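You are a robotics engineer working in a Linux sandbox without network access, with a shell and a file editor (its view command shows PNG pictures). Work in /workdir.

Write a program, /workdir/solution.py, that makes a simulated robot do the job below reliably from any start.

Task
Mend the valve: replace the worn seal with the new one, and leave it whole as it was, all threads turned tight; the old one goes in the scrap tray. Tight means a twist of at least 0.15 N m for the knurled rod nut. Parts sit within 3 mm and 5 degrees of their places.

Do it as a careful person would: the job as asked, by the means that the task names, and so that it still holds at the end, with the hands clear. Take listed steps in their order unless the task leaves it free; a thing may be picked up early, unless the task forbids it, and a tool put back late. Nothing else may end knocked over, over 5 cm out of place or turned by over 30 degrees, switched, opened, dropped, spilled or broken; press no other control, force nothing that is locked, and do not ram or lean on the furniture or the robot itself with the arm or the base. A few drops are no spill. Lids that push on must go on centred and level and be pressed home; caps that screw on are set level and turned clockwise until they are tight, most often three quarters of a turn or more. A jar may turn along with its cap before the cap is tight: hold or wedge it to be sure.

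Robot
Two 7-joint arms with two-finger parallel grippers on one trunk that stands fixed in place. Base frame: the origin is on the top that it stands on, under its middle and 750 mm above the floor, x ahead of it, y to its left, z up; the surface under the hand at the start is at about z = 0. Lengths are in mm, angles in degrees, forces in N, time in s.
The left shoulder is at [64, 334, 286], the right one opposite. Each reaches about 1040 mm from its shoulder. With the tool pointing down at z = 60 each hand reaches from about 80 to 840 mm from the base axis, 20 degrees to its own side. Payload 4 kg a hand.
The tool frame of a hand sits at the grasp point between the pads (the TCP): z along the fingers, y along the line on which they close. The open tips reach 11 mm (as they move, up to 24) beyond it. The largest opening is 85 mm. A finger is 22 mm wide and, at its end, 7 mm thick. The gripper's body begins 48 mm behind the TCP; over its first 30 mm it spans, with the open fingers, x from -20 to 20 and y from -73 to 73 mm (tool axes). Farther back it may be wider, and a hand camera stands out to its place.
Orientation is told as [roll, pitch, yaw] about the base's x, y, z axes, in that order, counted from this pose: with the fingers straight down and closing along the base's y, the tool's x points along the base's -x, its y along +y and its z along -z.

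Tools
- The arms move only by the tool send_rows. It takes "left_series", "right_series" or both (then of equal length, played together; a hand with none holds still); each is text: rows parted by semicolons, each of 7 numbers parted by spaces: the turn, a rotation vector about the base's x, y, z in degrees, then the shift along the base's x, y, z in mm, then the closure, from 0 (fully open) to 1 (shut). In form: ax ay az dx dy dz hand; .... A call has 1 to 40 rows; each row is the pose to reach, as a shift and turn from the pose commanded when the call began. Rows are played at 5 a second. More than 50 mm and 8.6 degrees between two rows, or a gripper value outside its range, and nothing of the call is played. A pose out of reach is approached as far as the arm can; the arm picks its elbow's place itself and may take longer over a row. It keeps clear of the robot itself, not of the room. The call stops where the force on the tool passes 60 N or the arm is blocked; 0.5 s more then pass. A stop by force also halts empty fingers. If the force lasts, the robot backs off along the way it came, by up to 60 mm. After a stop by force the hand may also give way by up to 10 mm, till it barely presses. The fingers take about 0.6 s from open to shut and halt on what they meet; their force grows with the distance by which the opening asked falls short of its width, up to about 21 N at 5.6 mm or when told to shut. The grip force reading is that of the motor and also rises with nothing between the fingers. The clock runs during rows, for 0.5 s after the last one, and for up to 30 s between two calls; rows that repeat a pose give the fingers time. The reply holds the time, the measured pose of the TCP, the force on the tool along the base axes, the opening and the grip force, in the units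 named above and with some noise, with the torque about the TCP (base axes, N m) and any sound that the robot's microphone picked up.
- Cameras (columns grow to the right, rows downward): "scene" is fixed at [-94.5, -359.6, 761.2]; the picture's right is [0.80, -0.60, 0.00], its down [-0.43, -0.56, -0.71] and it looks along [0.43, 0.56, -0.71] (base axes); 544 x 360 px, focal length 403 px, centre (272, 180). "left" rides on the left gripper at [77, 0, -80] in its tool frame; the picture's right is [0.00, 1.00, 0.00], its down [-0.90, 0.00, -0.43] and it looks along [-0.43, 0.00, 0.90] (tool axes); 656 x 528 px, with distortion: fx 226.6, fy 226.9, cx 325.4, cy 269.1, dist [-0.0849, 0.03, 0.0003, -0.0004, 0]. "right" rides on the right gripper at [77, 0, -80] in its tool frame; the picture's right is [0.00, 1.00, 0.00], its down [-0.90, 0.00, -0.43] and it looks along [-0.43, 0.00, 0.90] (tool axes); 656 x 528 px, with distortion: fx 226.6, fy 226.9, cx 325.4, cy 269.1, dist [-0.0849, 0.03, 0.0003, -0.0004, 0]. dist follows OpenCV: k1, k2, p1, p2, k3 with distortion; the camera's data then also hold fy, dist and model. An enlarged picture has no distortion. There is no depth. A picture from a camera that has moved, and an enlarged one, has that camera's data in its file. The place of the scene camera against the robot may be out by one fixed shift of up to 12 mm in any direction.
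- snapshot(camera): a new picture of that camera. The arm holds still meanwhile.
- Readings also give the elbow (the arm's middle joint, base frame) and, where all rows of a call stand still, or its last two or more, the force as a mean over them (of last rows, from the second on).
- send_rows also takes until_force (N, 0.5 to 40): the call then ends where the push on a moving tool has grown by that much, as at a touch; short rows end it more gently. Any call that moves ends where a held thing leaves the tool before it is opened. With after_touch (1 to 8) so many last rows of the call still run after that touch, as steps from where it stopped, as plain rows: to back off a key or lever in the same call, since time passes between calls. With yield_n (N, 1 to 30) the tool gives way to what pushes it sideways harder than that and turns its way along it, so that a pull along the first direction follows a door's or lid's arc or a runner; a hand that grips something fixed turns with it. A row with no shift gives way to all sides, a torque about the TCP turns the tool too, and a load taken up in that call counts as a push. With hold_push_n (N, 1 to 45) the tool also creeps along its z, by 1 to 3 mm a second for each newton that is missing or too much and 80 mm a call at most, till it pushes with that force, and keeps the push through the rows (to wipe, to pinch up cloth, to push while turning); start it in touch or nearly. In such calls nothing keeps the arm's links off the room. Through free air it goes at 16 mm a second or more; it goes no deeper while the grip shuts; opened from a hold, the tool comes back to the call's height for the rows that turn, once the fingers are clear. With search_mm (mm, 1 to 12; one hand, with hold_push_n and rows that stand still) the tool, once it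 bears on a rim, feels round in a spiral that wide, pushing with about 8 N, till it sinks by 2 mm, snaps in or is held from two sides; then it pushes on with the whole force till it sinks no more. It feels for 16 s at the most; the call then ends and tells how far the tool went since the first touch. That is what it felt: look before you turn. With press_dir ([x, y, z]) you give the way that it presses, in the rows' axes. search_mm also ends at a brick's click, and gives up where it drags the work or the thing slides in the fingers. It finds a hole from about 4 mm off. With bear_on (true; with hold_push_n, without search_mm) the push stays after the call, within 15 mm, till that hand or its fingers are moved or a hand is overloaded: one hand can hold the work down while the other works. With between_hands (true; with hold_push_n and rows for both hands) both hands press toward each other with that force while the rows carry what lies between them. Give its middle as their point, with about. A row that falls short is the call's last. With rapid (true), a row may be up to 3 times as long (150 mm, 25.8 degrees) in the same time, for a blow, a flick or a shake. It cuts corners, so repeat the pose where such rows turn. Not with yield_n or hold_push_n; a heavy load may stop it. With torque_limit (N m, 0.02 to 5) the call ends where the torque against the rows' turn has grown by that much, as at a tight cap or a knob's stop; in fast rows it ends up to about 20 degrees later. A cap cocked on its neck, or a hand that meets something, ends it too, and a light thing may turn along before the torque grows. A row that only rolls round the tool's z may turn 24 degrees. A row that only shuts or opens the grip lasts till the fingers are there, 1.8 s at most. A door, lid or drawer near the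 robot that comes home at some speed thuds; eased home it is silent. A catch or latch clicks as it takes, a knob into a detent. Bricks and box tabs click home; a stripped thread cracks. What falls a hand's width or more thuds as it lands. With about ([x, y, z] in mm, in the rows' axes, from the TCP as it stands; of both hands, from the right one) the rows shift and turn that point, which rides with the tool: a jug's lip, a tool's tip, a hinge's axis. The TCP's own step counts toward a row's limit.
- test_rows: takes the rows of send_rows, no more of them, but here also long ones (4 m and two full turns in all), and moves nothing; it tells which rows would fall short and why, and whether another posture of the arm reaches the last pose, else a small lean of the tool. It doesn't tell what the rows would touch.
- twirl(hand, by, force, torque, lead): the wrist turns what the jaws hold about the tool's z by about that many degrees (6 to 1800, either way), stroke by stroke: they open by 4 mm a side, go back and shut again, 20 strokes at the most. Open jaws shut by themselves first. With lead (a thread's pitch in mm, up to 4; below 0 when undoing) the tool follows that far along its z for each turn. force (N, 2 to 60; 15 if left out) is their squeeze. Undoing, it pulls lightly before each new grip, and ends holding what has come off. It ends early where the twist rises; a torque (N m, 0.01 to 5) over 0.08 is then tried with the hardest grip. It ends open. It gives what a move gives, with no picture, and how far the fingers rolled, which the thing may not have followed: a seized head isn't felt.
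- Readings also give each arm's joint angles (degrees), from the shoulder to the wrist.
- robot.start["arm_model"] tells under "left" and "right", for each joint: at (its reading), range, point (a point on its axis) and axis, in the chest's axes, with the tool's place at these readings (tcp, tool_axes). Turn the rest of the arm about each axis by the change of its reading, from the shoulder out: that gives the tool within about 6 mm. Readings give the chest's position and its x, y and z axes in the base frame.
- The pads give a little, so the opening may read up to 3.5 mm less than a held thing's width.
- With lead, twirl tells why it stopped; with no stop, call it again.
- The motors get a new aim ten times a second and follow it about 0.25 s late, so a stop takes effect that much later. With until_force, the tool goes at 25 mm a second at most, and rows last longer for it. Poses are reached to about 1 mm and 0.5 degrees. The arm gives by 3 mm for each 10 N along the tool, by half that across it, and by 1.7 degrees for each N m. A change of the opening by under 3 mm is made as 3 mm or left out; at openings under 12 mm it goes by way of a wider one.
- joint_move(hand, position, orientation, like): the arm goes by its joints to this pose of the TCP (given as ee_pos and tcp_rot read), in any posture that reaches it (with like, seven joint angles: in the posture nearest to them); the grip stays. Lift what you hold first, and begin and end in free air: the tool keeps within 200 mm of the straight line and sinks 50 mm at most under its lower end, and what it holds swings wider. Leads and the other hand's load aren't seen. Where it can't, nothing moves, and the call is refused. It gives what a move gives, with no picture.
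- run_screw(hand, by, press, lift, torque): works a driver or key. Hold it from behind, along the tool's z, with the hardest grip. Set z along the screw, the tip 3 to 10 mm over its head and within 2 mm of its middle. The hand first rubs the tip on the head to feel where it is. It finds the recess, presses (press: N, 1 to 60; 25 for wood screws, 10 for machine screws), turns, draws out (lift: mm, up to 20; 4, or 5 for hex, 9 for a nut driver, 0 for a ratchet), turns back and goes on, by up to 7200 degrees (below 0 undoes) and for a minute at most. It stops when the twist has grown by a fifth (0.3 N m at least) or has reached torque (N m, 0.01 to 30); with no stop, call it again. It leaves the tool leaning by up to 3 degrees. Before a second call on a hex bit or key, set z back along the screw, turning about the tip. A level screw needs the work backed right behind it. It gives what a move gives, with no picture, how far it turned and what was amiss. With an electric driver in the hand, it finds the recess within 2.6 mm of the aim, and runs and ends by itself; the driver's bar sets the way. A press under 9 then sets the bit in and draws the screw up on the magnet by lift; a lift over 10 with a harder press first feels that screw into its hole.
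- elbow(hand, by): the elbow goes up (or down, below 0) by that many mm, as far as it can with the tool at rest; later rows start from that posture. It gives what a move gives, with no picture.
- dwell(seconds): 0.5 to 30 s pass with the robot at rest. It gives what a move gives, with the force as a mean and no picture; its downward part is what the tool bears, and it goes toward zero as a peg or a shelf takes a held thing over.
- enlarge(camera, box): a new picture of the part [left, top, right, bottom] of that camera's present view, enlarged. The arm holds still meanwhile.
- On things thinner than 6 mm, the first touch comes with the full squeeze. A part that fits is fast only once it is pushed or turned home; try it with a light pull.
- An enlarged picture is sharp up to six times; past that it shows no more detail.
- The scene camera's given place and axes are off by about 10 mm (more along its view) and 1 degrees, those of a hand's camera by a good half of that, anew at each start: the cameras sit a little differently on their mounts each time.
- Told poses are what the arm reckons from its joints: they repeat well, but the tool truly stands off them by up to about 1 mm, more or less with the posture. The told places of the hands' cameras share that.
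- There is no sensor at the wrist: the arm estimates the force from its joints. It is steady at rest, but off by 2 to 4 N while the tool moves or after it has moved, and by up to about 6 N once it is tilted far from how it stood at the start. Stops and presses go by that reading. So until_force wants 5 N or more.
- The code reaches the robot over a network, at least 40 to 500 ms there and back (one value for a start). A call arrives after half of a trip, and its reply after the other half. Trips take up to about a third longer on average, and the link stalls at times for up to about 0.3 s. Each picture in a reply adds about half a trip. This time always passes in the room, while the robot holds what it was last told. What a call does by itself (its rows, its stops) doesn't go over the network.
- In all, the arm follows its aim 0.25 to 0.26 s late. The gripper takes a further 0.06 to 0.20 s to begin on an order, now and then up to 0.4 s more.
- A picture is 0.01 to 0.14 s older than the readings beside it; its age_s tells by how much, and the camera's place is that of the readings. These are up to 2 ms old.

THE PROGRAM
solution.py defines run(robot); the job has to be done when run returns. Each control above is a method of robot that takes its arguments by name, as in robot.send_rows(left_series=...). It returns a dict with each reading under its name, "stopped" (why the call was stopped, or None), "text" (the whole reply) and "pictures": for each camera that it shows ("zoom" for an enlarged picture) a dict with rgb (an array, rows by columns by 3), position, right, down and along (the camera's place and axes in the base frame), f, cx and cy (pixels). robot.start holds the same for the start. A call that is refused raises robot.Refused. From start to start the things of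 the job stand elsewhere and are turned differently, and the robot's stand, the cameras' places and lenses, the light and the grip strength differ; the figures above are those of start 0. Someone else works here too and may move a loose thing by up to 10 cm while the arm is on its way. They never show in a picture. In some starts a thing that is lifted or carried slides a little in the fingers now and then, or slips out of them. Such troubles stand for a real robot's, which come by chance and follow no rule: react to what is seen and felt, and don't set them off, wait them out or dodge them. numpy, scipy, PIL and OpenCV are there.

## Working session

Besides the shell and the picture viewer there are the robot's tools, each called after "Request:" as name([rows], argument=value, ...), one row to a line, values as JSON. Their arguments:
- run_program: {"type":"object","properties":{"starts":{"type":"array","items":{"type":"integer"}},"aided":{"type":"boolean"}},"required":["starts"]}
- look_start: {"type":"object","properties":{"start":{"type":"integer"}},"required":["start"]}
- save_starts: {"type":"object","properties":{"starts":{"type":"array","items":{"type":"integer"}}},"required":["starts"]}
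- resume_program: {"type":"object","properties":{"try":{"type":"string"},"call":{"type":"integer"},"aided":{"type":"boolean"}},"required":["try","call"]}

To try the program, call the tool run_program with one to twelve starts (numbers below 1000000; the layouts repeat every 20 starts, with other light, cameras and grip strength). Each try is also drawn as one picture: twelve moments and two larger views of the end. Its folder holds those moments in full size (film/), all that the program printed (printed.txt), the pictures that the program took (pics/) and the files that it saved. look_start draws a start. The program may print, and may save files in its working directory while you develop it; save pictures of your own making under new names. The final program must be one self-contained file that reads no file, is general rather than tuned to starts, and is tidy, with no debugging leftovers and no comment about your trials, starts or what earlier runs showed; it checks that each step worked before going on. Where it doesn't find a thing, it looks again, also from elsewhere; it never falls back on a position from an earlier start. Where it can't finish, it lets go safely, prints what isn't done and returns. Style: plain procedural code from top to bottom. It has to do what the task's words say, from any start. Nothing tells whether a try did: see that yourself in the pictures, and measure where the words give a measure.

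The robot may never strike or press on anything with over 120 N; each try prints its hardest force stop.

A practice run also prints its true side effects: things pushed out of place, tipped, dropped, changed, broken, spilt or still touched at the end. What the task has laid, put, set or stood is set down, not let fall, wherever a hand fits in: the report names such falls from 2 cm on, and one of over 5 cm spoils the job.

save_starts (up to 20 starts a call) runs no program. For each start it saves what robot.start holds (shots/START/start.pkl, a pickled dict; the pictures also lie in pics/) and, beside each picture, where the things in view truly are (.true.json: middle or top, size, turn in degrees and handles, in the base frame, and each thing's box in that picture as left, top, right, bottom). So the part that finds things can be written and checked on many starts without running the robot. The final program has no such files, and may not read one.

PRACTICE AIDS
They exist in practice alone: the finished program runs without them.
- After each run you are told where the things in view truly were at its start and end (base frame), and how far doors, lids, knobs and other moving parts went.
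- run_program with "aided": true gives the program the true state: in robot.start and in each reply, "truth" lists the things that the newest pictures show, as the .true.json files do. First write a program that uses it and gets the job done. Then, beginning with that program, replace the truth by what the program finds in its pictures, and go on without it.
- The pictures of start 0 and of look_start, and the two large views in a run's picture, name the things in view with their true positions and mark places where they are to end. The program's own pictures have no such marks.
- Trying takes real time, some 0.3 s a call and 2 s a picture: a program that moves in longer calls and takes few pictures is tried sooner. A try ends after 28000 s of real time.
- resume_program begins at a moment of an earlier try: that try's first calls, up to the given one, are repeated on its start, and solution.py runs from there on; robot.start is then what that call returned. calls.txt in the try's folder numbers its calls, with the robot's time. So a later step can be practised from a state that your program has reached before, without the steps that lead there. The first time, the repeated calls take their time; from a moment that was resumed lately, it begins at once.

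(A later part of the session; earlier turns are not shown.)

```bash
cd /workdir; cat src/b_camera.py src/b_shapes.py src/c_fit.py src/d_things.py
```

```text
# ---------------------------------------------------------------- poses and cameras

def wrap(angle):
    return (angle + 180.0) % 360.0 - 180.0


def turn(axis, degrees):
    return Rotation.from_rotvec(np.asarray(axis, float) * degrees, degrees=True).as_matrix()


def frame(position, axes=np.eye(3)):
    pose = np.eye(4)
    pose[:3, :3], pose[:3, 3] = axes, position
    return pose


def upright(position, yaw):
    return frame(position, turn(Z, yaw))


def at_height(pose, z):
    return frame([*pose[:2, 3], z], pose[:3, :3])


def carry_points(pose, points):
    return np.asarray(points, float) @ pose[:3, :3].T + pose[:3, 3]


def heading(pose):
    return np.degrees(np.arctan2(pose[1, 0], pose[0, 0]))


def distance(pose, other):
    """Between two poses, as seen from above."""
    return np.linalg.norm(pose[:2, 3] - other[:2, 3])


def make_view(picture, pose):
    """A picture with its lens, taken by a camera at that pose."""
    return {"pose": pose, "rgb": picture["rgb"], "dist": picture.get("dist"),
            "focal": np.array([picture["f"], picture.get("fy", picture["f"])]),
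            "centre": np.array([picture["cx"], picture["cy"]]) - 0.5}


def project(view, points):
    """Pixel places of base-frame points; what is behind the camera lands far outside."""
    local = (np.asarray(points, float) - view["pose"][:3, 3]) @ view["pose"][:3, :3]
    ray = local[..., :2] / np.maximum(local[..., 2:], 1e-3)
    ray = np.where(local[..., 2:] > 1e-3, np.clip(ray, -30.0, 30.0), 30.0)
    if view["dist"] is not None:
        k1, k2, p1, p2, k3 = view["dist"]
        x, y = ray[..., 0], ray[..., 1]
        r2 = x * x + y * y
        gain = 1 + r2 * (k1 + r2 * (k2 + r2 * k3))
        ray = np.stack([x * gain + 2 * p1 * x * y + p2 * (r2 + 2 * x * x),
                        y * gain + p1 * (r2 + 2 * y * y) + 2 * p2 * x * y], -1)
    return ray * view["focal"] + view["centre"]


def sample(image, pixels):
    """Values of an image at pixel places (rows by columns by 2), zero outside it."""
    return cv2.remap(image, pixels.astype(np.float32), None, cv2.INTER_LINEAR)


def pixels_per_mm(view, point):
    return view["focal"][0] / ((point - view["pose"][:3, 3]) @ view["pose"][:3, 2])


def coloured(view, colour, any_light=False):
    """1 where the picture has that colour, else 0. Brightness counts against the mat's."""
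    hue, saturation, value = cv2.split(cv2.cvtColor(cv2.GaussianBlur(view["rgb"], (0, 0), 0.7) / np.float32(255),
                                                    cv2.COLOR_RGB2HSV))

    def tinted(hues, saturations, _):
        return ((hue - hues[0]) % 360 <= hues[1] - hues[0]) & (saturation == saturation.clip(*saturations))

    mask, (dimmest, brightest) = tinted(*COLOURS[colour]), COLOURS[colour][2]
    if not any_light:
        value /= np.median(np.append(value[tinted(*COLOURS["mat"])], 0.5))
        mask &= (value >= dimmest) & (value <= brightest)
    return mask.astype(np.float32)
# ---------------------------------------------------------------- shapes
# A shape is a list of edge points: place, direction, a face normal that must look at the camera, and one that must not.

def rim(length, width, corner, degrees):
    """The points of a rounded rectangle whose outward normals lie at those angles, and the normals."""
    normals = np.array([turn(Z, angle + 1e-4) @ X for angle in degrees])
    return np.sign(normals) * [length / 2 - corner, width / 2 - corner, 0] + corner * normals, normals


def loop(length, width, corner, centre, up, out=0.0):
    """A level edge, seen from where the face with the normal up * z + out * outward is seen."""
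    both = np.hstack(rim(length, width, corner, range(361)))
    run = np.r_[0, np.cumsum(np.linalg.norm(np.diff(both[:, :3], axis=0), axis=1))]
    marks = np.linspace(0, run[-1], max(20, int(run[-1] / 1.5)), endpoint=False)
    points, normals = np.hsplit(np.stack([np.interp(marks, run, column) for column in both.T], 1), 2)
    return np.stack([points + centre, np.cross(Z, normals), up * Z + out * normals, 0 * normals], 1)


def ring(diameter, centre, up, out=0.0):
    return loop(diameter, diameter, diameter / 2, centre, up, out)


def prism(length, width, corner, low, high, chamfer):
    """An upright body with rounded corners and chamfered rims, as it shows from above."""
    flanks = [[point + z * Z, Z, turn(Z, way) @ normal, turn(Z, -way) @ normal]
              for point, normal in zip(*rim(length, width, corner, range(5, 360, 10)))
              for z in np.arange(low + chamfer + 0.75, high - chamfer, 1.5) for way in (-5, 5)]
    return np.vstack([loop(length - 2 * chamfer, width - 2 * chamfer, corner - chamfer, high * Z, 1),
                      loop(length, width, corner, (high - chamfer) * Z, 1, 1), flanks,
                      loop(length, width, corner, (low + chamfer) * Z, 0, 1)])


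def drum(diameter, low, high, chamfer):
    return prism(diameter, diameter, diameter / 2, low, high, chamfer)


def hole(diameter, centre):
    return np.vstack([ring(diameter + 1.8, centre, 1), ring(diameter, centre - 0.9 * Z, 1, -1)])


def block(height, bore):
    holes = [hole(diameter, x * X + height * Z) for x, diameter in ((0, bore), (26, 6.5), (-26, 6.5))]
    return np.vstack([prism(70, 44, 4.5, 0, height, 0.5), *holes])


def moved(shape, shift, axes=np.eye(3)):
    return shape @ axes.T + np.array([shift, [0, 0, 0], [0, 0, 0], [0, 0, 0]])
# ---------------------------------------------------------------- fitting shapes to the edges of a picture

def edge_field(view):
    """Edge strength (0 to 1) and direction of each pixel, as a vector of twice the edge normal's angle."""
    if "edges" not in view:
        light = np.log(cv2.GaussianBlur(view["rgb"].astype(np.float32), (0, 0), 1.1) + 25.0)
        gx, gy = cv2.Scharr(light, -1, 1, 0) / 32, cv2.Scharr(light, -1, 0, 1) / 32
        power = (gx * gx + gy * gy).sum(2)
        noise = np.sqrt(np.median(power))
        strength = np.sqrt(power)
        gain = (strength / (strength + 6 * noise + 0.01)) ** 2 / (power + 1e-9)
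        view["edges"] = np.dstack([(gx * gx - gy * gy).sum(2) * gain, (2 * gx * gy).sum(2) * gain]).astype(np.float32)
    return view["edges"]


def blurred_field(view, blur):
    if blur not in view:
        view[blur] = cv2.GaussianBlur(edge_field(view), (0, 0), blur)
    return view[blur]


def seen_edges(view, shape, pose):
    """The shape's edge points that face the camera, and their normals in the picture."""
    eye = carry_points(np.linalg.inv(pose), view["pose"][:3, 3]) - shape[:, 0]
    eye /= np.linalg.norm(eye, axis=1, keepdims=True)
    edges = shape[((eye * shape[:, 2]).sum(1) > 0) & ((eye * shape[:, 3]).sum(1) <= 0)]
    points = carry_points(pose, edges[:, 0])
    along = project(view, points + 0.1 * edges[:, 1] @ pose[:3, :3].T) - project(view, points)
    along /= np.linalg.norm(along, axis=1, keepdims=True) + 1e-9
    return points, along[:, ::-1] * [1, -1]


def edge_response(field, pixels, normals):
    doubled = np.stack([normals[:, 0] ** 2 - normals[:, 1] ** 2, 2 * normals[:, 0] * normals[:, 1]], -1)
    return (sample(field, pixels) * doubled).sum(-1)


def twisted(pose, axes, step):
    """The pose shifted along, and turned at its own origin about, the given axes."""
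    return frame(pose[:3, 3] + axes @ step[:3], turn(axes @ step[3:], 1.0) @ pose[:3, :3])


def search_shape(view, shape, pose, axes, spans, grain):
    """The best pose on a grid that reaches spans (three in mm, three in degrees) each way from the given one."""
    field = blurred_field(view, round(max(0.5, 0.55 * grain * pixels_per_mm(view, pose[:3, 3])), 1))
    reach = np.linalg.norm(shape[:, 0] - shape[:, 0].mean(0), axis=1).mean()
    steps = [grain] * 3 + [np.degrees(grain / reach)] * 3
    ticks = [np.linspace(-span, span, 2 * int(np.ceil(span / step)) + 1) for span, step in zip(spans, steps)]
    shifts = np.array(list(itertools.product(*ticks[:3])))
    best, best_score = pose, -np.inf
    for angles in itertools.product(*ticks[3:]):
        turned = twisted(pose, axes, np.array([0, 0, 0, *angles]))
        points, normals = seen_edges(view, shape, turned)
        every = max(1, len(points) // 200)
        pixels = project(view, points[::every] + (shifts @ axes.T)[:, None])
        scores = edge_response(field, pixels, normals[::every]).mean(1)
        if scores.max() > best_score:
            best_score = scores.max()
            best = frame(turned[:3, 3] + axes @ shifts[scores.argmax()], turned[:3, :3])
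    return best


def edge_errors(view, shape, pose, axes, free, width):
    """For each edge point, how the free shifts and turns move it across its edge, and last how far off the picture's
    edge lies, sought within about width. All in pixels, and weighted by how clear that edge is."""
    points, normals = seen_edges(view, shape, pose)
    pixels, own = project(view, points), carry_points(np.linalg.inv(pose), points)
    offsets = np.linspace(-2.5, 2.5, 21)[:, None] * width
    response = edge_response(edge_field(view), pixels + offsets[..., None] * normals, normals).clip(0) ** 2
    weights = response * np.exp(-0.5 * (offsets / width) ** 2)
    total = weights.sum(0)
    nudged = [project(view, carry_points(twisted(pose, axes, 0.01 * np.eye(6)[k]), own)) for k in free]
    columns = [((shifted - pixels) * normals).sum(1) / 0.01 for shifted in nudged]
    columns.append((weights * offsets).sum(0) / (total + 1e-9))
    return (np.array(columns) * np.sqrt(total / (total + 0.15))).T


def refine_shape(views, shape, pose, axes, free, grain):
    """Draws the shape's edges onto the pictures', by those of the six shifts and turns that are free."""
    for power in np.linspace(1, 0, 18):
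        widths = [max(0.6 * grain * pixels_per_mm(view, pose[:3, 3]), 1) ** power for view in views]
        rows = np.vstack([edge_errors(view, shape, pose, axes, free, width) for view, width in zip(views, widths)])
        slopes, step = rows[:, :-1], np.zeros(6)
        step[free] = np.linalg.solve(slopes.T @ slopes + np.eye(len(free)), slopes.T @ rows[:, -1])
        pose = twisted(pose, axes, 1.4 * step)
    return pose


def match(view, shape, pose):
    """The share of the shape's edges that the picture shows."""
    points, normals = seen_edges(view, shape, pose)
    offsets = np.linspace(-1, 1, 5)[:, None, None] * max(1.0, 0.2 * pixels_per_mm(view, pose[:3, 3]))
    response = edge_response(edge_field(view), project(view, points) + offsets * normals, normals).max(0)
    return float((response / 0.25).clip(0, 1).mean())


def fit_shape(view, shape, pose, spans, axes=np.eye(3), grain=1.2):
    """The shape's pose in a picture, within spans of the given one, and how well it matches there."""
    pose = search_shape(view, shape, pose, axes, spans, grain)
    pose = refine_shape([view], shape, pose, axes, np.flatnonzero(spans), grain)
    return pose, match(view, shape, pose)
# ---------------------------------------------------------------- the things

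def thing(shape, colour, size, face, boxes=None):
    """shape: its edges as it stands; face: edge points on top of it that show its colour; boxes: the room that it
    takes, each as x, y, length, width and height."""
    return SimpleNamespace(shape=shape, colour=colour, size=np.array(size, float), face=face[:, 0], seat=None,
                           round=size[0] == size[1], boxes=boxes or [(0, 0, *size)])


def part(shape, colour, size, face, seat, pinch, grasp, holds, below=None, mark=None):
    """A thing that comes off the valve. seat: its place there; pinch: its width in the fingers; grasp: the TCP's
    height over its underside; holds: points at which it can be gripped when it has fallen, first its bulk's middle;
    below: its shape upside down, if that is another; mark: the diameter of a ring that shows only on its top (1) or
    its underside (-1). Its solid has its edges from all sides."""
    item = thing(shape, colour, size, face)
    item.seat, item.pinch, item.grasp, item.holds, item.mark = seat, pinch, grasp, np.array(holds, float), mark
    item.solid = np.vstack([shape, moved(shape if below is None else below, size[2] * Z, turn(X, 180))])
    item.either_way = below is None
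    return item


NUT = np.vstack([drum(21.8, 2.5, 14, 0.3), hole(6.3, 14 * Z)])
NUT_BELOW = np.vstack([drum(21.8, 0, 11.5, 0.3), ring(15.7, 14 * Z, 1), ring(16, 13.8 * Z, 1, 1), hole(6.3, 14 * Z)])
NUT_TOP = np.vstack([ring(20.6, 14 * Z, 1), hole(6.3, 14 * Z)])
SEAL = np.vstack([drum(28, 0, 14, 0.7), hole(5.2, 14 * Z)])
PISTON = np.vstack([drum(30, 0, 9.7, 0.9), drum(12, 9.7, 29, 0.9)])
PISTON_BELOW = np.vstack([drum(30, 19.3, 29, 0.9), hole(5.3, 29 * Z)])
VALVE = np.vstack([moved(NUT_TOP, [26, 0, 90]), moved(NUT_TOP, [-26, 0, 90]), ring(10.2, 90 * Z, 1),
                   loop(69.5, 43.5, 4, 90 * Z, 1)])
THINGS = {
    "valve": thing(VALVE, "dark", (124, 80, 104), loop(30, 32, 8, 90 * Z, 1),
                   [(0, 0, 124, 80, PLATE), (0, 0, 90, 40, 30), (0, 0, 14, 84, 42), (0, 0, 72, 44, 46),
                    (0, 0, 7, 7, NEEDLE_TOP), (26, 0, 7, 7, ROD_TOP), (-26, 0, 7, 7, ROD_TOP)]),
    "tray": thing(loop(128, 102, 2, 40 * Z, 1), "red", (128, 102, 40), loop(90, 64, 8, 40 * Z, 1),
                  [(0, 0, 128, 102, TRAY_FLOOR), (61, 0, 6, 102, 40), (-61, 0, 6, 102, 40),
                   (0, 48, 128, 6, 40), (0, -48, 128, 6, 40)]),
    **{name: part(NUT, "white", (22, 22, 14), ring(15, 14 * Z, 1), (x, 0, 90), pinch=22, grasp=27,
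                  holds=[8 * Z], below=NUT_BELOW, mark=(15.7, -1))
       for name, x in zip(NUTS, (26, -26))},
    "cover": part(block(16, 12.6), "dark", (70, 44, 16), loop(40, 32, 8, 16 * Z, 1), (0, 0, 74), pinch=44, grasp=27,
                  holds=[(x, 0, 8) for x in (0, -24, 24)]),
    "piston": part(PISTON, "brass", (30, 30, 29), ring(6, 29 * Z, 1), (0, 0, 61), pinch=12, grasp=40,
                   holds=[5 * Z, 23 * Z], below=PISTON_BELOW),
    "barrel": part(block(28, 30.5), "blue", (70, 44, 28), loop(40, 38, 8, 28 * Z, 1), (0, 0, 46), pinch=44, grasp=32,
                   holds=[(x, 0, 14) for x in (0, -24, 24)], below=block(28, 28.5), mark=(32.8, 1)),
    **{name: part(SEAL, colour, (28, 28, 14), ring(18, 14 * Z, 1), (0, 0, 42), pinch=28, grasp=30, holds=[7 * Z])
       for name, colour in (("worn seal", "brown"), ("new seal", "white"))},
}
```

```bash
cd /workdir; cat src/e_room.py src/f_arm.py
```

```text
# ---------------------------------------------------------------- the room

def floor_points(spacing):
    xs, ys = np.arange(AREA[0], AREA[1] + 1, spacing), np.arange(AREA[2], AREA[3] + 1, spacing)
    return np.stack([*np.meshgrid(xs, ys, indexing="ij"), np.zeros((len(xs), len(ys)))], -1)


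def covered(pose, length, width, margin=0.0):
    """The map's cells within margin of a rectangle."""
    outside = np.abs(carry_points(np.linalg.inv(upright(pose[:3, 3], heading(pose))), floor_points(CELL))[..., :2])
    return np.linalg.norm((outside - [length / 2, width / 2]).clip(0), axis=-1) <= margin


def map_room(job):
    """Heights of what stands on the table beside the job's own things: space is free where the mat shows through it."""
    floor, views = floor_points(CELL), survey_views(job)
    rooms = [cv2.distanceTransform(coloured(view, "mat").astype(np.uint8), cv2.DIST_L2, 3) for view in views]
    solid = floor[..., 0] > 20
    solid &= ~covered(np.eye(4), 0, 0, 110)
    for hand in HANDS:
        solid &= ~covered(frame([*job.shoulder[hand], 0]), 0, 0, 90)
    for name, pose in job.where.items():
        solid &= ~covered(pose, *THINGS[name].size[:2], 15 + THINGS[name].size[2] / 4)
    job.room = np.zeros(solid.shape)
    for z in np.arange(12.0, 320.0, 14.0):
        for view, room in zip(views, rooms):
            depth = (floor + z * Z - view["pose"][:3, 3]) @ view["pose"][:3, 2]
            solid &= sample(room, project(view, floor + z * Z)) * depth / view["focal"][0] < 0.6 * CELL
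        job.room[solid] = z + 14.0
        solid = ndimage.binary_dilation(solid, np.ones((3, 3)))
    if "valve" in job.where:
        away = np.linalg.norm(floor[..., :2] - job.where["valve"][:2, 3], axis=-1)
        job.room = np.minimum(job.room, 60 + 2 * (away - 110).clip(0))
    robot_parts = [(np.eye(4), 0, 0, 50, 100), (np.eye(4), 150, 56, 0, 135), (np.eye(4), 0, 0, 25, 700)]
    robot_parts += [(frame([*job.shoulder[hand], 0]), 0, 0, 55, 700) for hand in HANDS]
    for pose, length, width, margin, height in robot_parts:
        job.room = np.maximum(job.room, height * covered(pose, length, width, margin))


def boxes_of(name, pose):
    """A thing as boxes that stand on the table: pose, length, width and height."""
    return [(at_height(pose @ frame([x, y, 0]), 0), length, width, pose[2, 3] + height)
            for x, y, length, width, height in THINGS[name].boxes]


def boxes(job, without=None):
    poses = {**job.where, **{name: seat_of(job, name) for name in job.inside if "valve" in job.where}}
    return [box for name, pose in poses.items() if name != without for box in boxes_of(name, pose)]


def heights(job, without=None):
    """The room's map with the job's things where they are now."""
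    tops = [height * covered(pose, length, width, 4) for pose, length, width, height in boxes(job, without)]
    return np.max([job.room, *tops], 0)


def gap(obstacles, points):
    """How far the nearest of the points is from boxes; below zero inside one."""
    outside = np.array([np.abs((points - pose[:3, 3]) @ pose[:3, :3]) - [length / 2, width / 2, height]
                        for pose, length, width, height in obstacles])
    return (np.linalg.norm(outside.clip(0), axis=-1) + outside.max(-1).clip(None, 0)).min()


def seat_of(job, name):
    return job.where["valve"] @ frame(THINGS[name].seat)


def footing(job, point):
    """The height of what a part lies on at a point: the tray's floor, the valve's plate or the mat."""
    for name, level in (("tray", TRAY_FLOOR), ("valve", PLATE)):
        if name in job.where:
            inside = np.abs(carry_points(np.linalg.inv(job.where[name]), point)) < THINGS[name].size / 2
            if inside[:2].all():
                return level
    return 0.0


def slopes(tops):
    """The map with a steep slope round everything, so that room to the side counts like room above."""
    away = np.linalg.norm(np.mgrid[-3:4, -3:4], axis=0) * CELL
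    return ndimage.grey_dilation(np.where(tops > 0, tops, -100.0), footprint=away < 3.3 * CELL,
                                 structure=-4 * (away - CELL).clip(0), mode="nearest")


def height_at(tops, points):
    cells = (points[..., :2] - [AREA[0], AREA[2]]) / CELL
    return ndimage.map_coordinates(tops, np.moveaxis(cells, -1, 0), order=1, mode="nearest")


def hand_points(opening):
    """Points on the underside of a hand: finger tips, fingers, knuckles, camera, body and wrist."""
    half = opening / 2
    fingers = [[x, side * y, z] for side in (-1, 1) for x in (-11, -4, 4, 11)
               for y, z in ((half, -24), (half + 7, -24), (half + 10, -12), (half + 22, 0), (half + 26, 12))]
    layers = [(-20, 20, 73, 25), (-105, -40, 25, 58), (-45, 45, 45, 80)]
    layers += [(-55, 55, 60, z) for z in range(120, 241, 40)] + [(-65, 65, 95, z) for z in range(280, 401, 40)]
    return np.array(fingers + [[x, y, z] for near, far, half, z in layers
                               for x in np.linspace(near, far, 6) for y in np.linspace(-half, half, 9)])


def laden_points(job, hand):
    """The points of a hand as it is now, and of what it holds."""
    points = hand_points(job.now[hand + "_gripper_width"])
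    return np.vstack([points, carry_points(job.grip, THINGS[job.held].solid[::7, 0])]) if job.held else points


def clearance(ground, pose, points):
    placed = carry_points(pose, points)
    return (placed[:, 2] - height_at(ground, placed)).min()


def likely_places(job, views, name, last=None):
    """Places where the pictures agree on a patch of the thing's colour and size with mat round it, likeliest first.
    What the fingers or the rest of the room hide does not count."""
    item, spacing = THINGS[name], 4.0
    floor = floor_points(spacing)
    points = floor + min(0.7 * item.size[2], 20.0) * Z
    shown, mat, seen = np.zeros((3, *floor.shape[:2]), np.float32)
    for view in views:
        pixels, past_fingers = project(view, points), np.ones(view["rgb"].shape[:2], np.float32)
        past_fingers[int(1.12 * view["centre"][1]):] = 0
        rays = np.linspace(points, (points + view["pose"][:3, 3]) / 2, 16)
        in_sight = sample(past_fingers, pixels) * (rays[..., 2] > height_at(job.room, rays)).all(0)
        shown += in_sight * sample(coloured(view, item.colour), pixels)
        mat += in_sight * sample(coloured(view, "mat"), pixels)
        seen += in_sight
    radius = np.sqrt(item.size[0] * item.size[1]) / 2 / spacing
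    core, whole, beside = (ndimage.gaussian_filter(layer / (seen + 0.3), width * radius, mode="constant")
                           for layer, width in ((shown, 0.5), (shown, 1.8), (mat, 1.8)))
    score = (core - whole) * (beside + 0.1)
    peaks = (score == ndimage.maximum_filter(score, int(2 * radius) + 3)) & (score > 0.03)
    if last is not None:
        score /= 1 + (np.linalg.norm(floor[..., :2] - last[:2], axis=-1) / 150) ** 2
    return floor[peaks][np.argsort(-score[peaks])]
# ---------------------------------------------------------------- moving the hands

def ask(job, control, **arguments):
    try:
        reply = getattr(job.robot, control)(**arguments)
    except job.robot.Refused as refusal:
        raise Mishap(f"{control} was refused: {refusal}")
    job.now.update(reply)
    return reply


def measured(job, hand):
    return frame(job.now[hand + "_ee_pos"], Rotation.from_euler("xyz", job.now[hand + "_tcp_rot"], True).as_matrix())


def polar(job, hand, point):
    """Distance from the shoulder, and the hand's yaw there when its wrist is in the middle of its range."""
    x, y = point[:2] - job.shoulder[hand]
    return np.hypot(x, y), 180.0 + np.degrees(np.arctan2(y, x))


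def wrist_of(pose):
    return carry_points(pose, WRIST * Z)


def twist_of(job, hand, pose):
    return wrap(heading(pose) - polar(job, hand, wrist_of(pose))[1])


def hand_pose(job, hand, point, twist=0.0):
    return upright(point, polar(job, hand, np.asarray(point))[1] + twist)


def reaches(job, hand, point, margin=0.0):
    return REACH[0] + margin <= polar(job, hand, point)[0] <= REACH[1] - margin


def within_reach(job, hand, point):
    radius = polar(job, hand, point)[0]
    near = np.clip(radius, REACH[0] + 20, REACH[1] - 130) / radius
    return np.r_[job.shoulder[hand] + near * (point[:2] - job.shoulder[hand]), point[2]]


def raised(job, hand, pose, z):
    """The pose at a height, or as near below it as the wrist allows so far from the shoulder."""
    out = polar(job, hand, wrist_of(pose))[0] - 275
    return at_height(pose, min(z, 100 + np.sqrt(max(420 ** 2 - out ** 2, 50 ** 2))))


def series(job, hand, poses):
    """Poses as the rows of a call, by the name of their argument."""
    start, rows, spin = job.aim[hand], [], np.zeros(3)
    for pose in poses:
        before, spin = spin, Rotation.from_matrix(pose[:3, :3] @ start[:3, :3].T).as_rotvec(degrees=True)
        if spin @ before < -90 ** 2:
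            spin *= 1 - 360 / np.linalg.norm(spin)
        rows.append(" ".join(f"{v:.3f}" for v in (*spin, *(pose[:3, 3] - start[:3, 3]), 1 - job.opening[hand] / 85)))
    return {hand + "_series": "; ".join(rows)}


def play(job, hand, poses, **options):
    """Sends poses as rows and keeps track of the pose that the arm is aiming at. Tells whether it was stopped."""
    reply = ask(job, "send_rows", **series(job, hand, poses), **options)
    if "on the row's line" in reply["text"] and "until_force" in options:
        job.aim[hand] = at_height(poses[-1], measured(job, hand)[2, 3])
    elif reply["stopped"] or "hold_push_n" in options or "out of reach" in reply["text"]:
        job.aim[hand] = measured(job, hand)
    else:
        job.aim[hand] = poses[-1]
    if "out of reach" in reply["text"]:
        raise Mishap(f"the {hand} hand fell short of its goal")
    if reply["stopped"] and ("left the tool" in reply["stopped"] or not options):
        raise Mishap(f"the {hand} hand stopped: {reply['stopped']}")
    return bool(reply["stopped"])


def set_jaws(job, hand, opening):
    job.opening[hand] = opening
    play(job, hand, [job.aim[hand]] * 3)


def route(job, hand, start, goal):
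    """Poses from start to goal. The wrist goes along an arc round the shoulder and turns within its range."""
    ends = []
    for pose in (start, goal):
        lean = Rotation.from_matrix(turn(Z, -heading(pose)) @ pose[:3, :3]).as_rotvec(degrees=True)
        ends.append(np.r_[polar(job, hand, wrist_of(pose)), pose[2, 3], twist_of(job, hand, pose), lean])
    change = ends[1] - ends[0]
    length = np.linalg.norm([change[0], np.radians(change[1]) * max(ends[0][0], ends[1][0]), change[2]])
    spin = abs(change[1] + change[3]) + np.linalg.norm(change[4:])
    swing = WRIST * np.radians(np.linalg.norm(change[4:]) + spin * np.sqrt(1 - min(start[2, 2], goal[2, 2], 1) ** 2))
    poses = []
    for radius, yaw, z, twist, *lean in np.linspace(*ends, int(max((length + swing) / 35, spin / 8)) + 2)[1:]:
        axes = turn(Z, yaw + twist) @ turn(lean, 1.0)
        poses.append(frame([*(job.shoulder[hand] - (radius * turn(Z, yaw) @ X + WRIST * axes[:, 2])[:2]), z], axes))
    return poses


def glide(job, hand, goal):
    """Moves through free air. What the arm then reads corrects the tracked aim, a little or, if far off, wholly."""
    poses = route(job, hand, job.aim[hand], goal) + [goal]
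    for first in range(0, len(poses), 40):
        play(job, hand, poses[first:first + 40])
    error = measured(job, hand)[:3, 3] - goal[:3, 3]
    spin = Rotation.from_matrix(measured(job, hand)[:3, :3] @ goal[:3, :3].T).as_rotvec(degrees=True)
    job.aim[hand] = twisted(goal, np.eye(3), np.r_[error, spin] * np.where(np.abs(np.r_[error, spin]) > 1.2, 1.0, 0.25))


def feel_to(job, hand, z, force, step):
    """Goes straight up or down to a height, or until it touches. Tells whether it touched."""
    start = job.aim[hand]
    count = min(39, int(abs(z - start[2, 3]) / step) + 1)
    levels = [*np.linspace(start[2, 3], z, count + 1)[1:], z]
    return play(job, hand, [at_height(start, level) for level in levels], until_force=force)


def free_level(job, hand, start, goal, ground):
    """The lowest height at which the hand and its load pass from above start to above goal."""
    points = laden_points(job, hand)
    way = [at_height(start, 0)] + route(job, hand, at_height(start, 0), at_height(goal, 0))
    return min(HIGH, 15 - min(clearance(ground, pose, points) for pose in way))


def way_over(job, hand, goal):
    """The poses by which the hand gets up and across everything to above a goal. Far from the shoulder it does not
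    get high, so it draws in first where it has to."""
    stops, ground = [job.aim[hand], goal], slopes(heights(job))
    needed = free_level(job, hand, *stops, ground)
    if any(raised(job, hand, pose, needed)[2, 3] < needed for pose in stops):
        stops[1:1] = [frame(within_reach(job, hand, wrist_of(pose)) - wrist_of(pose)) @ pose for pose in stops]
        needed = max(needed, free_level(job, hand, *stops[1:3], ground))
    return [raised(job, hand, pose, max(needed, stops[0][2, 3], goal[2, 3])) for pose in stops]


def travel(job, hand, goal):
    """Rises as far as the way needs, goes across and comes down at the goal, while the other hand stands aside."""
    for other in HANDS:
        if other != hand:
            stand_aside(job, other)
    *stops, above = way_over(job, hand, goal)
    for stop in stops:
        if np.linalg.norm((stop - job.aim[hand])[:3, 3]) > 3:
            glide(job, hand, stop)
    glide(job, hand, above)
    low = min(above[2, 3], max(goal[2, 3], free_level(job, hand, goal, goal, slopes(heights(job)))))
    if above[2, 3] > low + 0.1:
        glide(job, hand, at_height(goal, low))
    if low > goal[2, 3] + 0.1 and feel_to(job, hand, goal[2, 3], 10, 5):
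        raise Mishap(f"something is in the way of the {hand} hand")


def can_travel(job, hand, goal):
    """Tells whether the arm gets to a goal from above, and up from it again."""
    poses = [job.aim[hand], *way_over(job, hand, at_height(goal, goal[2, 3] + 50)), goal, raised(job, hand, goal, 200)]
    way = [pose for start, end in zip(poses, poses[1:]) for pose in route(job, hand, start, end)]
    way = way[::-(len(way) // 40 + 1)][::-1]
    return "every row is in reach" in ask(job, "test_rows", **series(job, hand, way))["text"]


def rise(job, hand):
    """Goes straight up and then, if need be, to where it can point down from above everything."""
    start = job.aim[hand]
    leaning = start[2, 2] < 0.99
    if not leaning or start[2, 3] < 140:
        glide(job, hand, raised(job, hand, start, 200 if leaning else HIGH))
    if leaning or job.aim[hand][2, 3] < HIGH - 10:
        nearer = within_reach(job, hand, np.r_[start[:2, 3], HIGH])
        glide(job, hand, hand_pose(job, hand, nearer, twist_of(job, hand, start)))


def straighten(job, hand, point):
    """Goes up and then, by its joints, to a point high over the table, with the elbow up and the wrist at ease."""
    rise(job, hand)
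    goal = hand_pose(job, hand, np.r_[point, HIGH])
    bearing = polar(job, hand, goal[:3, 3])[1] - 180
    ask(job, "joint_move", hand=hand, position=goal[:3, 3].tolist(), orientation=[0, 0, float(heading(goal))],
        like=[float(bearing if hand == "right" else -bearing), 10, 0, 100, 0, 70, 0])
    job.aim[hand] = goal


def stand_aside(job, hand):
    aside = job.shoulder[hand] + [310, np.copysign(170, job.shoulder[hand][1])]
    if np.linalg.norm(job.aim[hand][:3, 3] - [*aside, HIGH]) > 10:
        straighten(job, hand, aside)


def clear_hands(job):
    for hand in HANDS:
        rise(job, hand)
    for hand in HANDS:
        stand_aside(job, hand)
```

```bash
cd /workdir; cat dev/hook.py dev/lg.sh dev/lg2.sh dev/v0.py dev/x_drop.py; cat build.sh
```

```text
# ======== development logging
import pickle as _pk, traceback as _tb, time as _time
_L = dict(n=0, log=None, truth={}, job=None)
def _f(v, n=1): return ' '.join('%.*f' % (n, x) for x in np.ravel(v))
def _log(*a):
    if _L['log'] is None: _L['log'] = open('log.txt', 'w')
    _L['log'].write(' '.join(str(x) for x in a) + '\n'); _L['log'].flush()
def _pose(P): return 'None' if P is None else '%s y%.1f t%.1f' % (_f(P[:3, 3], 2), heading(P), np.degrees(np.arccos(np.clip(P[2, 2], -1, 1))))
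_ask = ask
def ask(job, control, **kw):
    _L['job'] = job
    r = _ask(job, control, **kw); _L['n'] += 1; N = job.now
    if control == 'test_rows': _log(_L['n'], 'test', r['text'][:300].replace('\n', ' ')); return r
    if control in ('snapshot', 'enlarge'):
        pic = r['pictures']['zoom' if control == 'enlarge' else kw['camera']]
        T = [(t['name'], t['centre'], t['yaw'], t['tilt']) for t in r.get('truth', []) if 'centre' in t]
        _L['T'] = T
        d = dict(pic); d['rgb'] = cv2.imencode('.jpg', pic['rgb'][..., ::-1], [1, 93])[1]
        _pk.dump({'pic': d, 'hand': kw['camera'], 'mount': job.mount[kw['camera']], 'truth': T, 'pose': measured(job, kw['camera']), 'where': dict(job.where), 'held': job.held, 'grip': job.grip}, open('p%04d.pkl' % _L['n'], 'wb'))
        _log(_L['n'], control, kw['camera'])
    else:
        h = kw.get('hand') or ('right' if 'right_series' in kw else 'left')
        _L['hand'] = h
        extra = [l for l in r['text'].split('\n') if not l.startswith(('left_', 'right_', 'chest', 'time_s', 'left joints', 'right joints'))]
        _log(_L['n'], control[:4], h[0], *['%s=%s' % (k[:6], v) for k, v in kw.items() if 'series' not in k and control != 'joint_move'], 't%.0f' % N['time_s'], '|', _f(N[h + '_ee_pos']), '|', _f(N[h + '_tcp_rot']), 'F', _f(N[h + '_wrist_force']), 'Tz', N[h + '_torque'][2], 'w', N[h + '_gripper_width'], N[h + '_grip_force'], 'q', _f(N[h + '_joint angles'][0:7:2], 0), *[e[:170] for e in extra])
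    return r
_fit = fit_shape
def fit_shape(view, shape, pose, *a, **k):
    P, q = _fit(view, shape, pose, *a, **k); _log('     fit', _pose(pose), '->', _pose(P), 'q%.2f' % q); return P, q
_look = look
def look(job, hand, name, *a, **k):
    P = _look(job, hand, name, *a, **k)
    key = name.split()[-1] if 'seal' not in name else name
    _log('     look', name, 'OK' if P is not None else 'NONE', [t[1:] for t in _L['T'] if key in t[0]] or ''); return P
def _trace(fn, loud):
    def g(job, *a, **k):
        txt = ' '.join([fn.__name__] + [x for x in a if isinstance(x, str)])
        _log('>>', txt)
        if loud: print('%d t%.0f %s;' % (_L['n'], job.now['time_s'], txt), end=' ')
        r = fn(job, *a, **k)
        if fn.__name__ == 'calibrate': _log('   mount', _f(job.mount[a[0]][:3, 3], 2), 'valve', _pose(job.where['valve']))
        if fn.__name__ == 'examine': _log('     seen at', _f(a[1], 0), ':', _f(carry_points(r[0], THINGS[a[0]].size[2] / 2 * Z), 0), 'tilt %.0f s%.2f' % (np.degrees(np.arccos(np.clip(r[0][2, 2], -1, 1))), r[1]), [(_f(t[1], 0), round(t[3])) for t in _L['T'] if (a[0].split()[-1] if 'seal' not in a[0] else a[0]) in t[0]])
        if fn.__name__ == 'find' and a[0] in job.lost: _log('## SEEN', a[0], _f(carry_points(np.linalg.inv(job.where['valve']) @ r, THINGS[a[0]].size[2] / 2 * Z), 0), 't%.0f' % np.degrees(np.arccos(np.clip(r[2, 2], -1, 1))))
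        if fn.__name__ == 'take_up': _log('## TOOK', job.holder[0] if job.held else 'MISS', 'w%.0f' % job.now[_L['hand'] + '_gripper_width'], 'lean%.0f' % np.degrees(np.arcsin(-job.aim[_L['hand']][2, 0])))
        if fn.__name__ == 'take_hold': _log('   grip', _pose(job.grip))
        return r
    g.__name__ = fn.__name__
    return g
for _n in ('find', 'calibrate', 'survey', 'pick', 'park', 'take_hold', 'lower_into', 'unscrew', 'take_off', 'scrap', 'put_on', 'tighten', 'start_nut', 'insert', 'draw_off', 'recover', 'free_hands', 'examine', 'take_up', 'lay_down', 'in_seat', 'put_right'):
    if _n in globals(): globals()[_n] = _trace(globals()[_n], False)
_init = Mishap.__init__
def _minit(self, *a):
    _init(self, *a); _log('!! MISHAP', *a); print('[call %d]' % _L['n'], end=' ')
Mishap.__init__ = _minit
FAILURES = (Mishap,)
_run = run
def run(robot):
    try: _run(robot)
    except Exception as e:
        _log(_tb.format_exc()); print('EXC', repr(e)[:200])
    print('END calls', _L['n'], 't', _L['job'].now['time_s'], 'main', _L['job'].main)
#!/bin/bash
# lg.sh run from to : compact log between call numbers
awk -v a=$2 -v b=$3 '{ if ($1 ~ /^[0-9]+$/) n=$1; if (n>=a && n<=b && $2!="enlarge" && $2!="snapshot") print }' /workdir/runs/$1/log.txt | sed -E 's/ q [-0-9]+ [-0-9]+ [-0-9]+ ([-0-9]+)/ j7 \1/; s/ Tz [-0-9.]+//; s/stopped in row ([0-9]+) \([a-z]+ hand\)/STOP\1/; s/send //; s/ t0.0//g; s/^ +/  /' | cut -c1-${4:-150}
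#!/bin/bash
/workdir/dev/lg.sh $1 $2 $3 ${4:-140} | grep -v "^  fit\|>> \(free_hands\|recover\|examine\|stand_up\)" | sed -E 's/STOP([0-9]+): the force.*/STOP\1/'
import glob,pickle,sys,time
for f in sorted(glob.glob('/workdir/src/*.py')): exec(compile(open(f).read(),f,'exec'))
def load(f): return pickle.load(open(f,'rb'))
def ortho(view,pose,half,res=0.1):
    g=np.arange(-half[0],half[0],res); h=np.arange(-half[1],half[1],res)
    P=np.stack([*np.meshgrid(g,h),np.zeros((len(h),len(g)))],-1)
    return sample(view['rgb'],project(view,carry_points(pose,P)))
def overlay(view,shape,pose,col=(255,0,255),img=None):
    im=view['rgb'].copy() if img is None else img
    p,n=seen_edges(view,shape,pose)
    for u in project(view,p): cv2.circle(im,(int(u[0]*16),int(u[1]*16)),14,col,-1,cv2.LINE_AA,4)
    return im
def mosaic(ims,cols,f='/tmp/m.png',sc=1):
    h=max(i.shape[0] for i in ims); w=max(i.shape[1] for i in ims)
    W=np.zeros((h*((len(ims)+cols-1)//cols),w*cols,3),np.uint8)
    for k,i in enumerate(ims): W[h*(k//cols):h*(k//cols)+i.shape[0],w*(k%cols):w*(k%cols)+i.shape[1]]=i
    cv2.imwrite(f,cv2.resize(W,None,fx=sc,fy=sc,interpolation=cv2.INTER_AREA)[...,::-1])
def radial(view,pose,rs):
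    out=[]
    for r in rs:
        sh=ring(2*r,[0,0,0],1); p,n=seen_edges(view,sh,pose)
        out.append(edge_response(edge_field(view),project(view,p)[None],n).mean())
    return np.array(out)
def mapimg(t,sc=4):
    im=cv2.applyColorMap((np.sqrt(t.clip(0,320)/320)*255).astype(np.uint8),cv2.COLORMAP_TURBO)[::-1,::-1,::-1]
    return cv2.resize(im,None,fx=sc,fy=sc,interpolation=cv2.INTER_NEAREST)
def pk(run,n):
    d=load(glob.glob(f'/workdir/runs/{run}/p{n:04d}.pkl')[0]); d['pic']['rgb']=np.ascontiguousarray(cv2.imdecode(d['pic']['rgb'],1)[...,::-1])
    d['view']=make_view(d['pic'],d['pose']@d['mount']); return d
def rebuild(run,n):
    """job as it stood at picture n"""
    ns=[int(l.split()[0]) for l in open(f'/workdir/runs/{run}/calls.txt') if 'snapshot' in l][:8]
    have=sorted(int(f[-8:-4]) for f in glob.glob(f'/workdir/runs/{run}/p*.pkl'))
    n=max(k for k in have if k<=n); d=pk(run,n)
    cal=90
    job=SimpleNamespace(inside=set(),lost={},main='left',chance=np.random.default_rng(0),now={'left_gripper_width':30,'right_gripper_width':30},where=dict(pk(run,max(k for k in have if k<=cal+6))['where']),mount={},survey=[],shoulder={'left':np.array([64,334.]),'right':np.array([64,-334.])},held=None,tries=0,opening={'left':0,'right':0},aim={})
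    for k in [k for k in have if k<cal+6]:
        e=load(f'/workdir/runs/{run}/p{k:04d}.pkl'); job.mount[e['hand']]=e['mount']
    for k in ns:
        e=pk(run,k); job.survey.append((e['hand'],e['pose'],e['pic']))
    map_room(job); job.where=dict(d['where']); job.aim[d['hand']]=d['pose']; job.hand=d['hand']; job.held=d['held']; job.grip=d['grip']
    return job


# ======== experiment: drops at random moments of a carry
import random as _rnd
_D = dict(rows=None, n=0, p=0.9, armed=False, limit=16)
_play = play
def play(job, hand, poses, **options):
    moving = np.linalg.norm(poses[-1][:3, 3] - job.aim[hand][:3, 3]) > 2
    if job.held and hand == job.holder and _D['rows'] is not None and moving and 'hold_push_n' not in options:
        step = 1 if 'until_force' not in options else 0.35
        if _D['rows'] < len(poses) * step:
            k = int(_D['rows'] / step); _D['rows'] = None; _D['n'] += 1; name = job.held
            poses = list(poses[:k + 4]); key = hand + '_series'
            rows = series(job, hand, poses)[key].split('; ')
            rows = rows[:k] + [' '.join(r.split()[:6] + ['%.3f' % max(0, 1 - (THINGS[name].pinch + 14) / 85)]) for r in rows[k:]]
            rel = (np.linalg.inv(job.where['valve']) @ poses[min(k, len(poses) - 1)])[:3, 3]
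            ask(job, 'send_rows', **{key: '; '.join(rows + rows[-1:])}, **options); job.aim[hand] = measured(job, hand)
            _log('## DROP', _D['n'], name, 'at', _f(rel, 0), 'base', _f(job.aim[hand][:3, 3], 0))
            if job.aim[hand][2, 3] > 140: set_jaws(job, hand, 0)
            else: job.opening[hand] = THINGS[name].pinch + 14
            raise Mishap('forced drop')
        _D['rows'] -= len(poses) * step
    return _play(job, hand, poses, **options)
_take = take_hold
def take_hold(job, hand, name, pose):
    _take(job, hand, name, pose); _D['rows'] = None
    if _D['armed'] and _rnd.random() < _D['p']: _D['rows'] = _rnd.choice([_rnd.uniform(2, 8), _rnd.uniform(8, 24)]); _D['armed'] = False
_recover = recover
def recover(job):
    names = list(job.lost) + ([job.held] if job.held else [])
    _recover(job)
    for n in names: _log('## FOUND', n, 'inside' if n in job.inside else 'ok' if n in job.where else '?')
def _nut(job, name):
    fetch(job, job.main, name) if name not in job.inside else take_off(job, name)
    if job.held:
        travel(job, job.main, at_height(hand_pose(job, job.main, seat_of(job, name)[:3, 3], TWIST), 146)); park(job, job.main, [job.main])
_find = find
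class _Stop(Exception): pass
_survey = survey
def survey(job):
    _D['surveys'] = _D.get('surveys', 0) + 1
    if job.lost and _D['surveys'] > 1: raise Mishap('not to be found (short)')
    _survey(job)
def find(job, name):
    _D['surveys'] = 0
    try: return _find(job, name)
    except Mishap as m:
        if 'not to be found' in str(m):
            _log('## UNFOUND', name)
            for tw in (-90, 0, 90):
                travel(job, job.main, hand_pose(job, job.main, job.where['valve'][:3, 3] + 220 * Z, tw)); close_up(job, job.main, job.where['valve'][:3, 3] + 40 * Z, 110)
                _log('## TRUTH', _L['T'])
            raise _Stop(name)
        raise
def run(robot):
    job = begin(robot); _rnd.seed(int(robot.start['left_ee_pos'][0] * 10) + int(_time.time()))
    global print
    say = print; print = lambda *a, **k: None
    try:
        steps = [(get_ready, 'things'), (take_off, 'first nut'), (take_off, 'second nut')]
        cycle = [(_nut, 'first nut'), (take_off, 'cover'), (take_off, 'piston'), (_nut, 'second nut'), (take_off, 'barrel'), (take_off, 'worn seal'), (put_on, 'new seal'), (_nut, 'first nut'), (put_on, 'barrel'), (put_on, 'piston'), (put_on, 'cover')]
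        steps += cycle + [(s, {'worn seal': 'new seal', 'new seal': 'worn seal'}.get(n, n)) for s, n in cycle]
        dead = set()
        for step, name in steps:
            if name in dead or (step is put_on and 'barrel' in dead and name in ('piston', 'cover')): continue
            _D['armed'] = True; n0 = _L['n']
            try: ok = attempt(job, step, name)
            except _Stop as e: ok = False; name = e.args[0]
            if not ok:
                say('FAILED', step.__name__, name, n0, _L['n']); _log('## FAILED', name); dead.add(name); job.lost.clear(); _D['armed'] = False; _D['rows'] = None
                if step is get_ready or len(dead) > 2: break
                free_hands(job)
            if _D['n'] >= _D['limit'] or job.now['time_s'] > 2600: break
    except Exception as e:
        _log(_tb.format_exc()); say('EXC', repr(e)[:200])
    say('drops', _D['n'])
#!/bin/bash
cd /workdir
python3 - "$@" <<'P'
import glob,sys
parts=[open(f).read().strip('\n') for f in sorted(glob.glob('src/*.py'))]
s='\n\n\n'.join(parts)+'\n'
for extra in sys.argv[1:]: s+=open(f'dev/{extra}.py').read()
compile(s,'solution.py','exec'); open('solution.py','w').write(s); print(len(s.split('\n')),'lines')
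P
```

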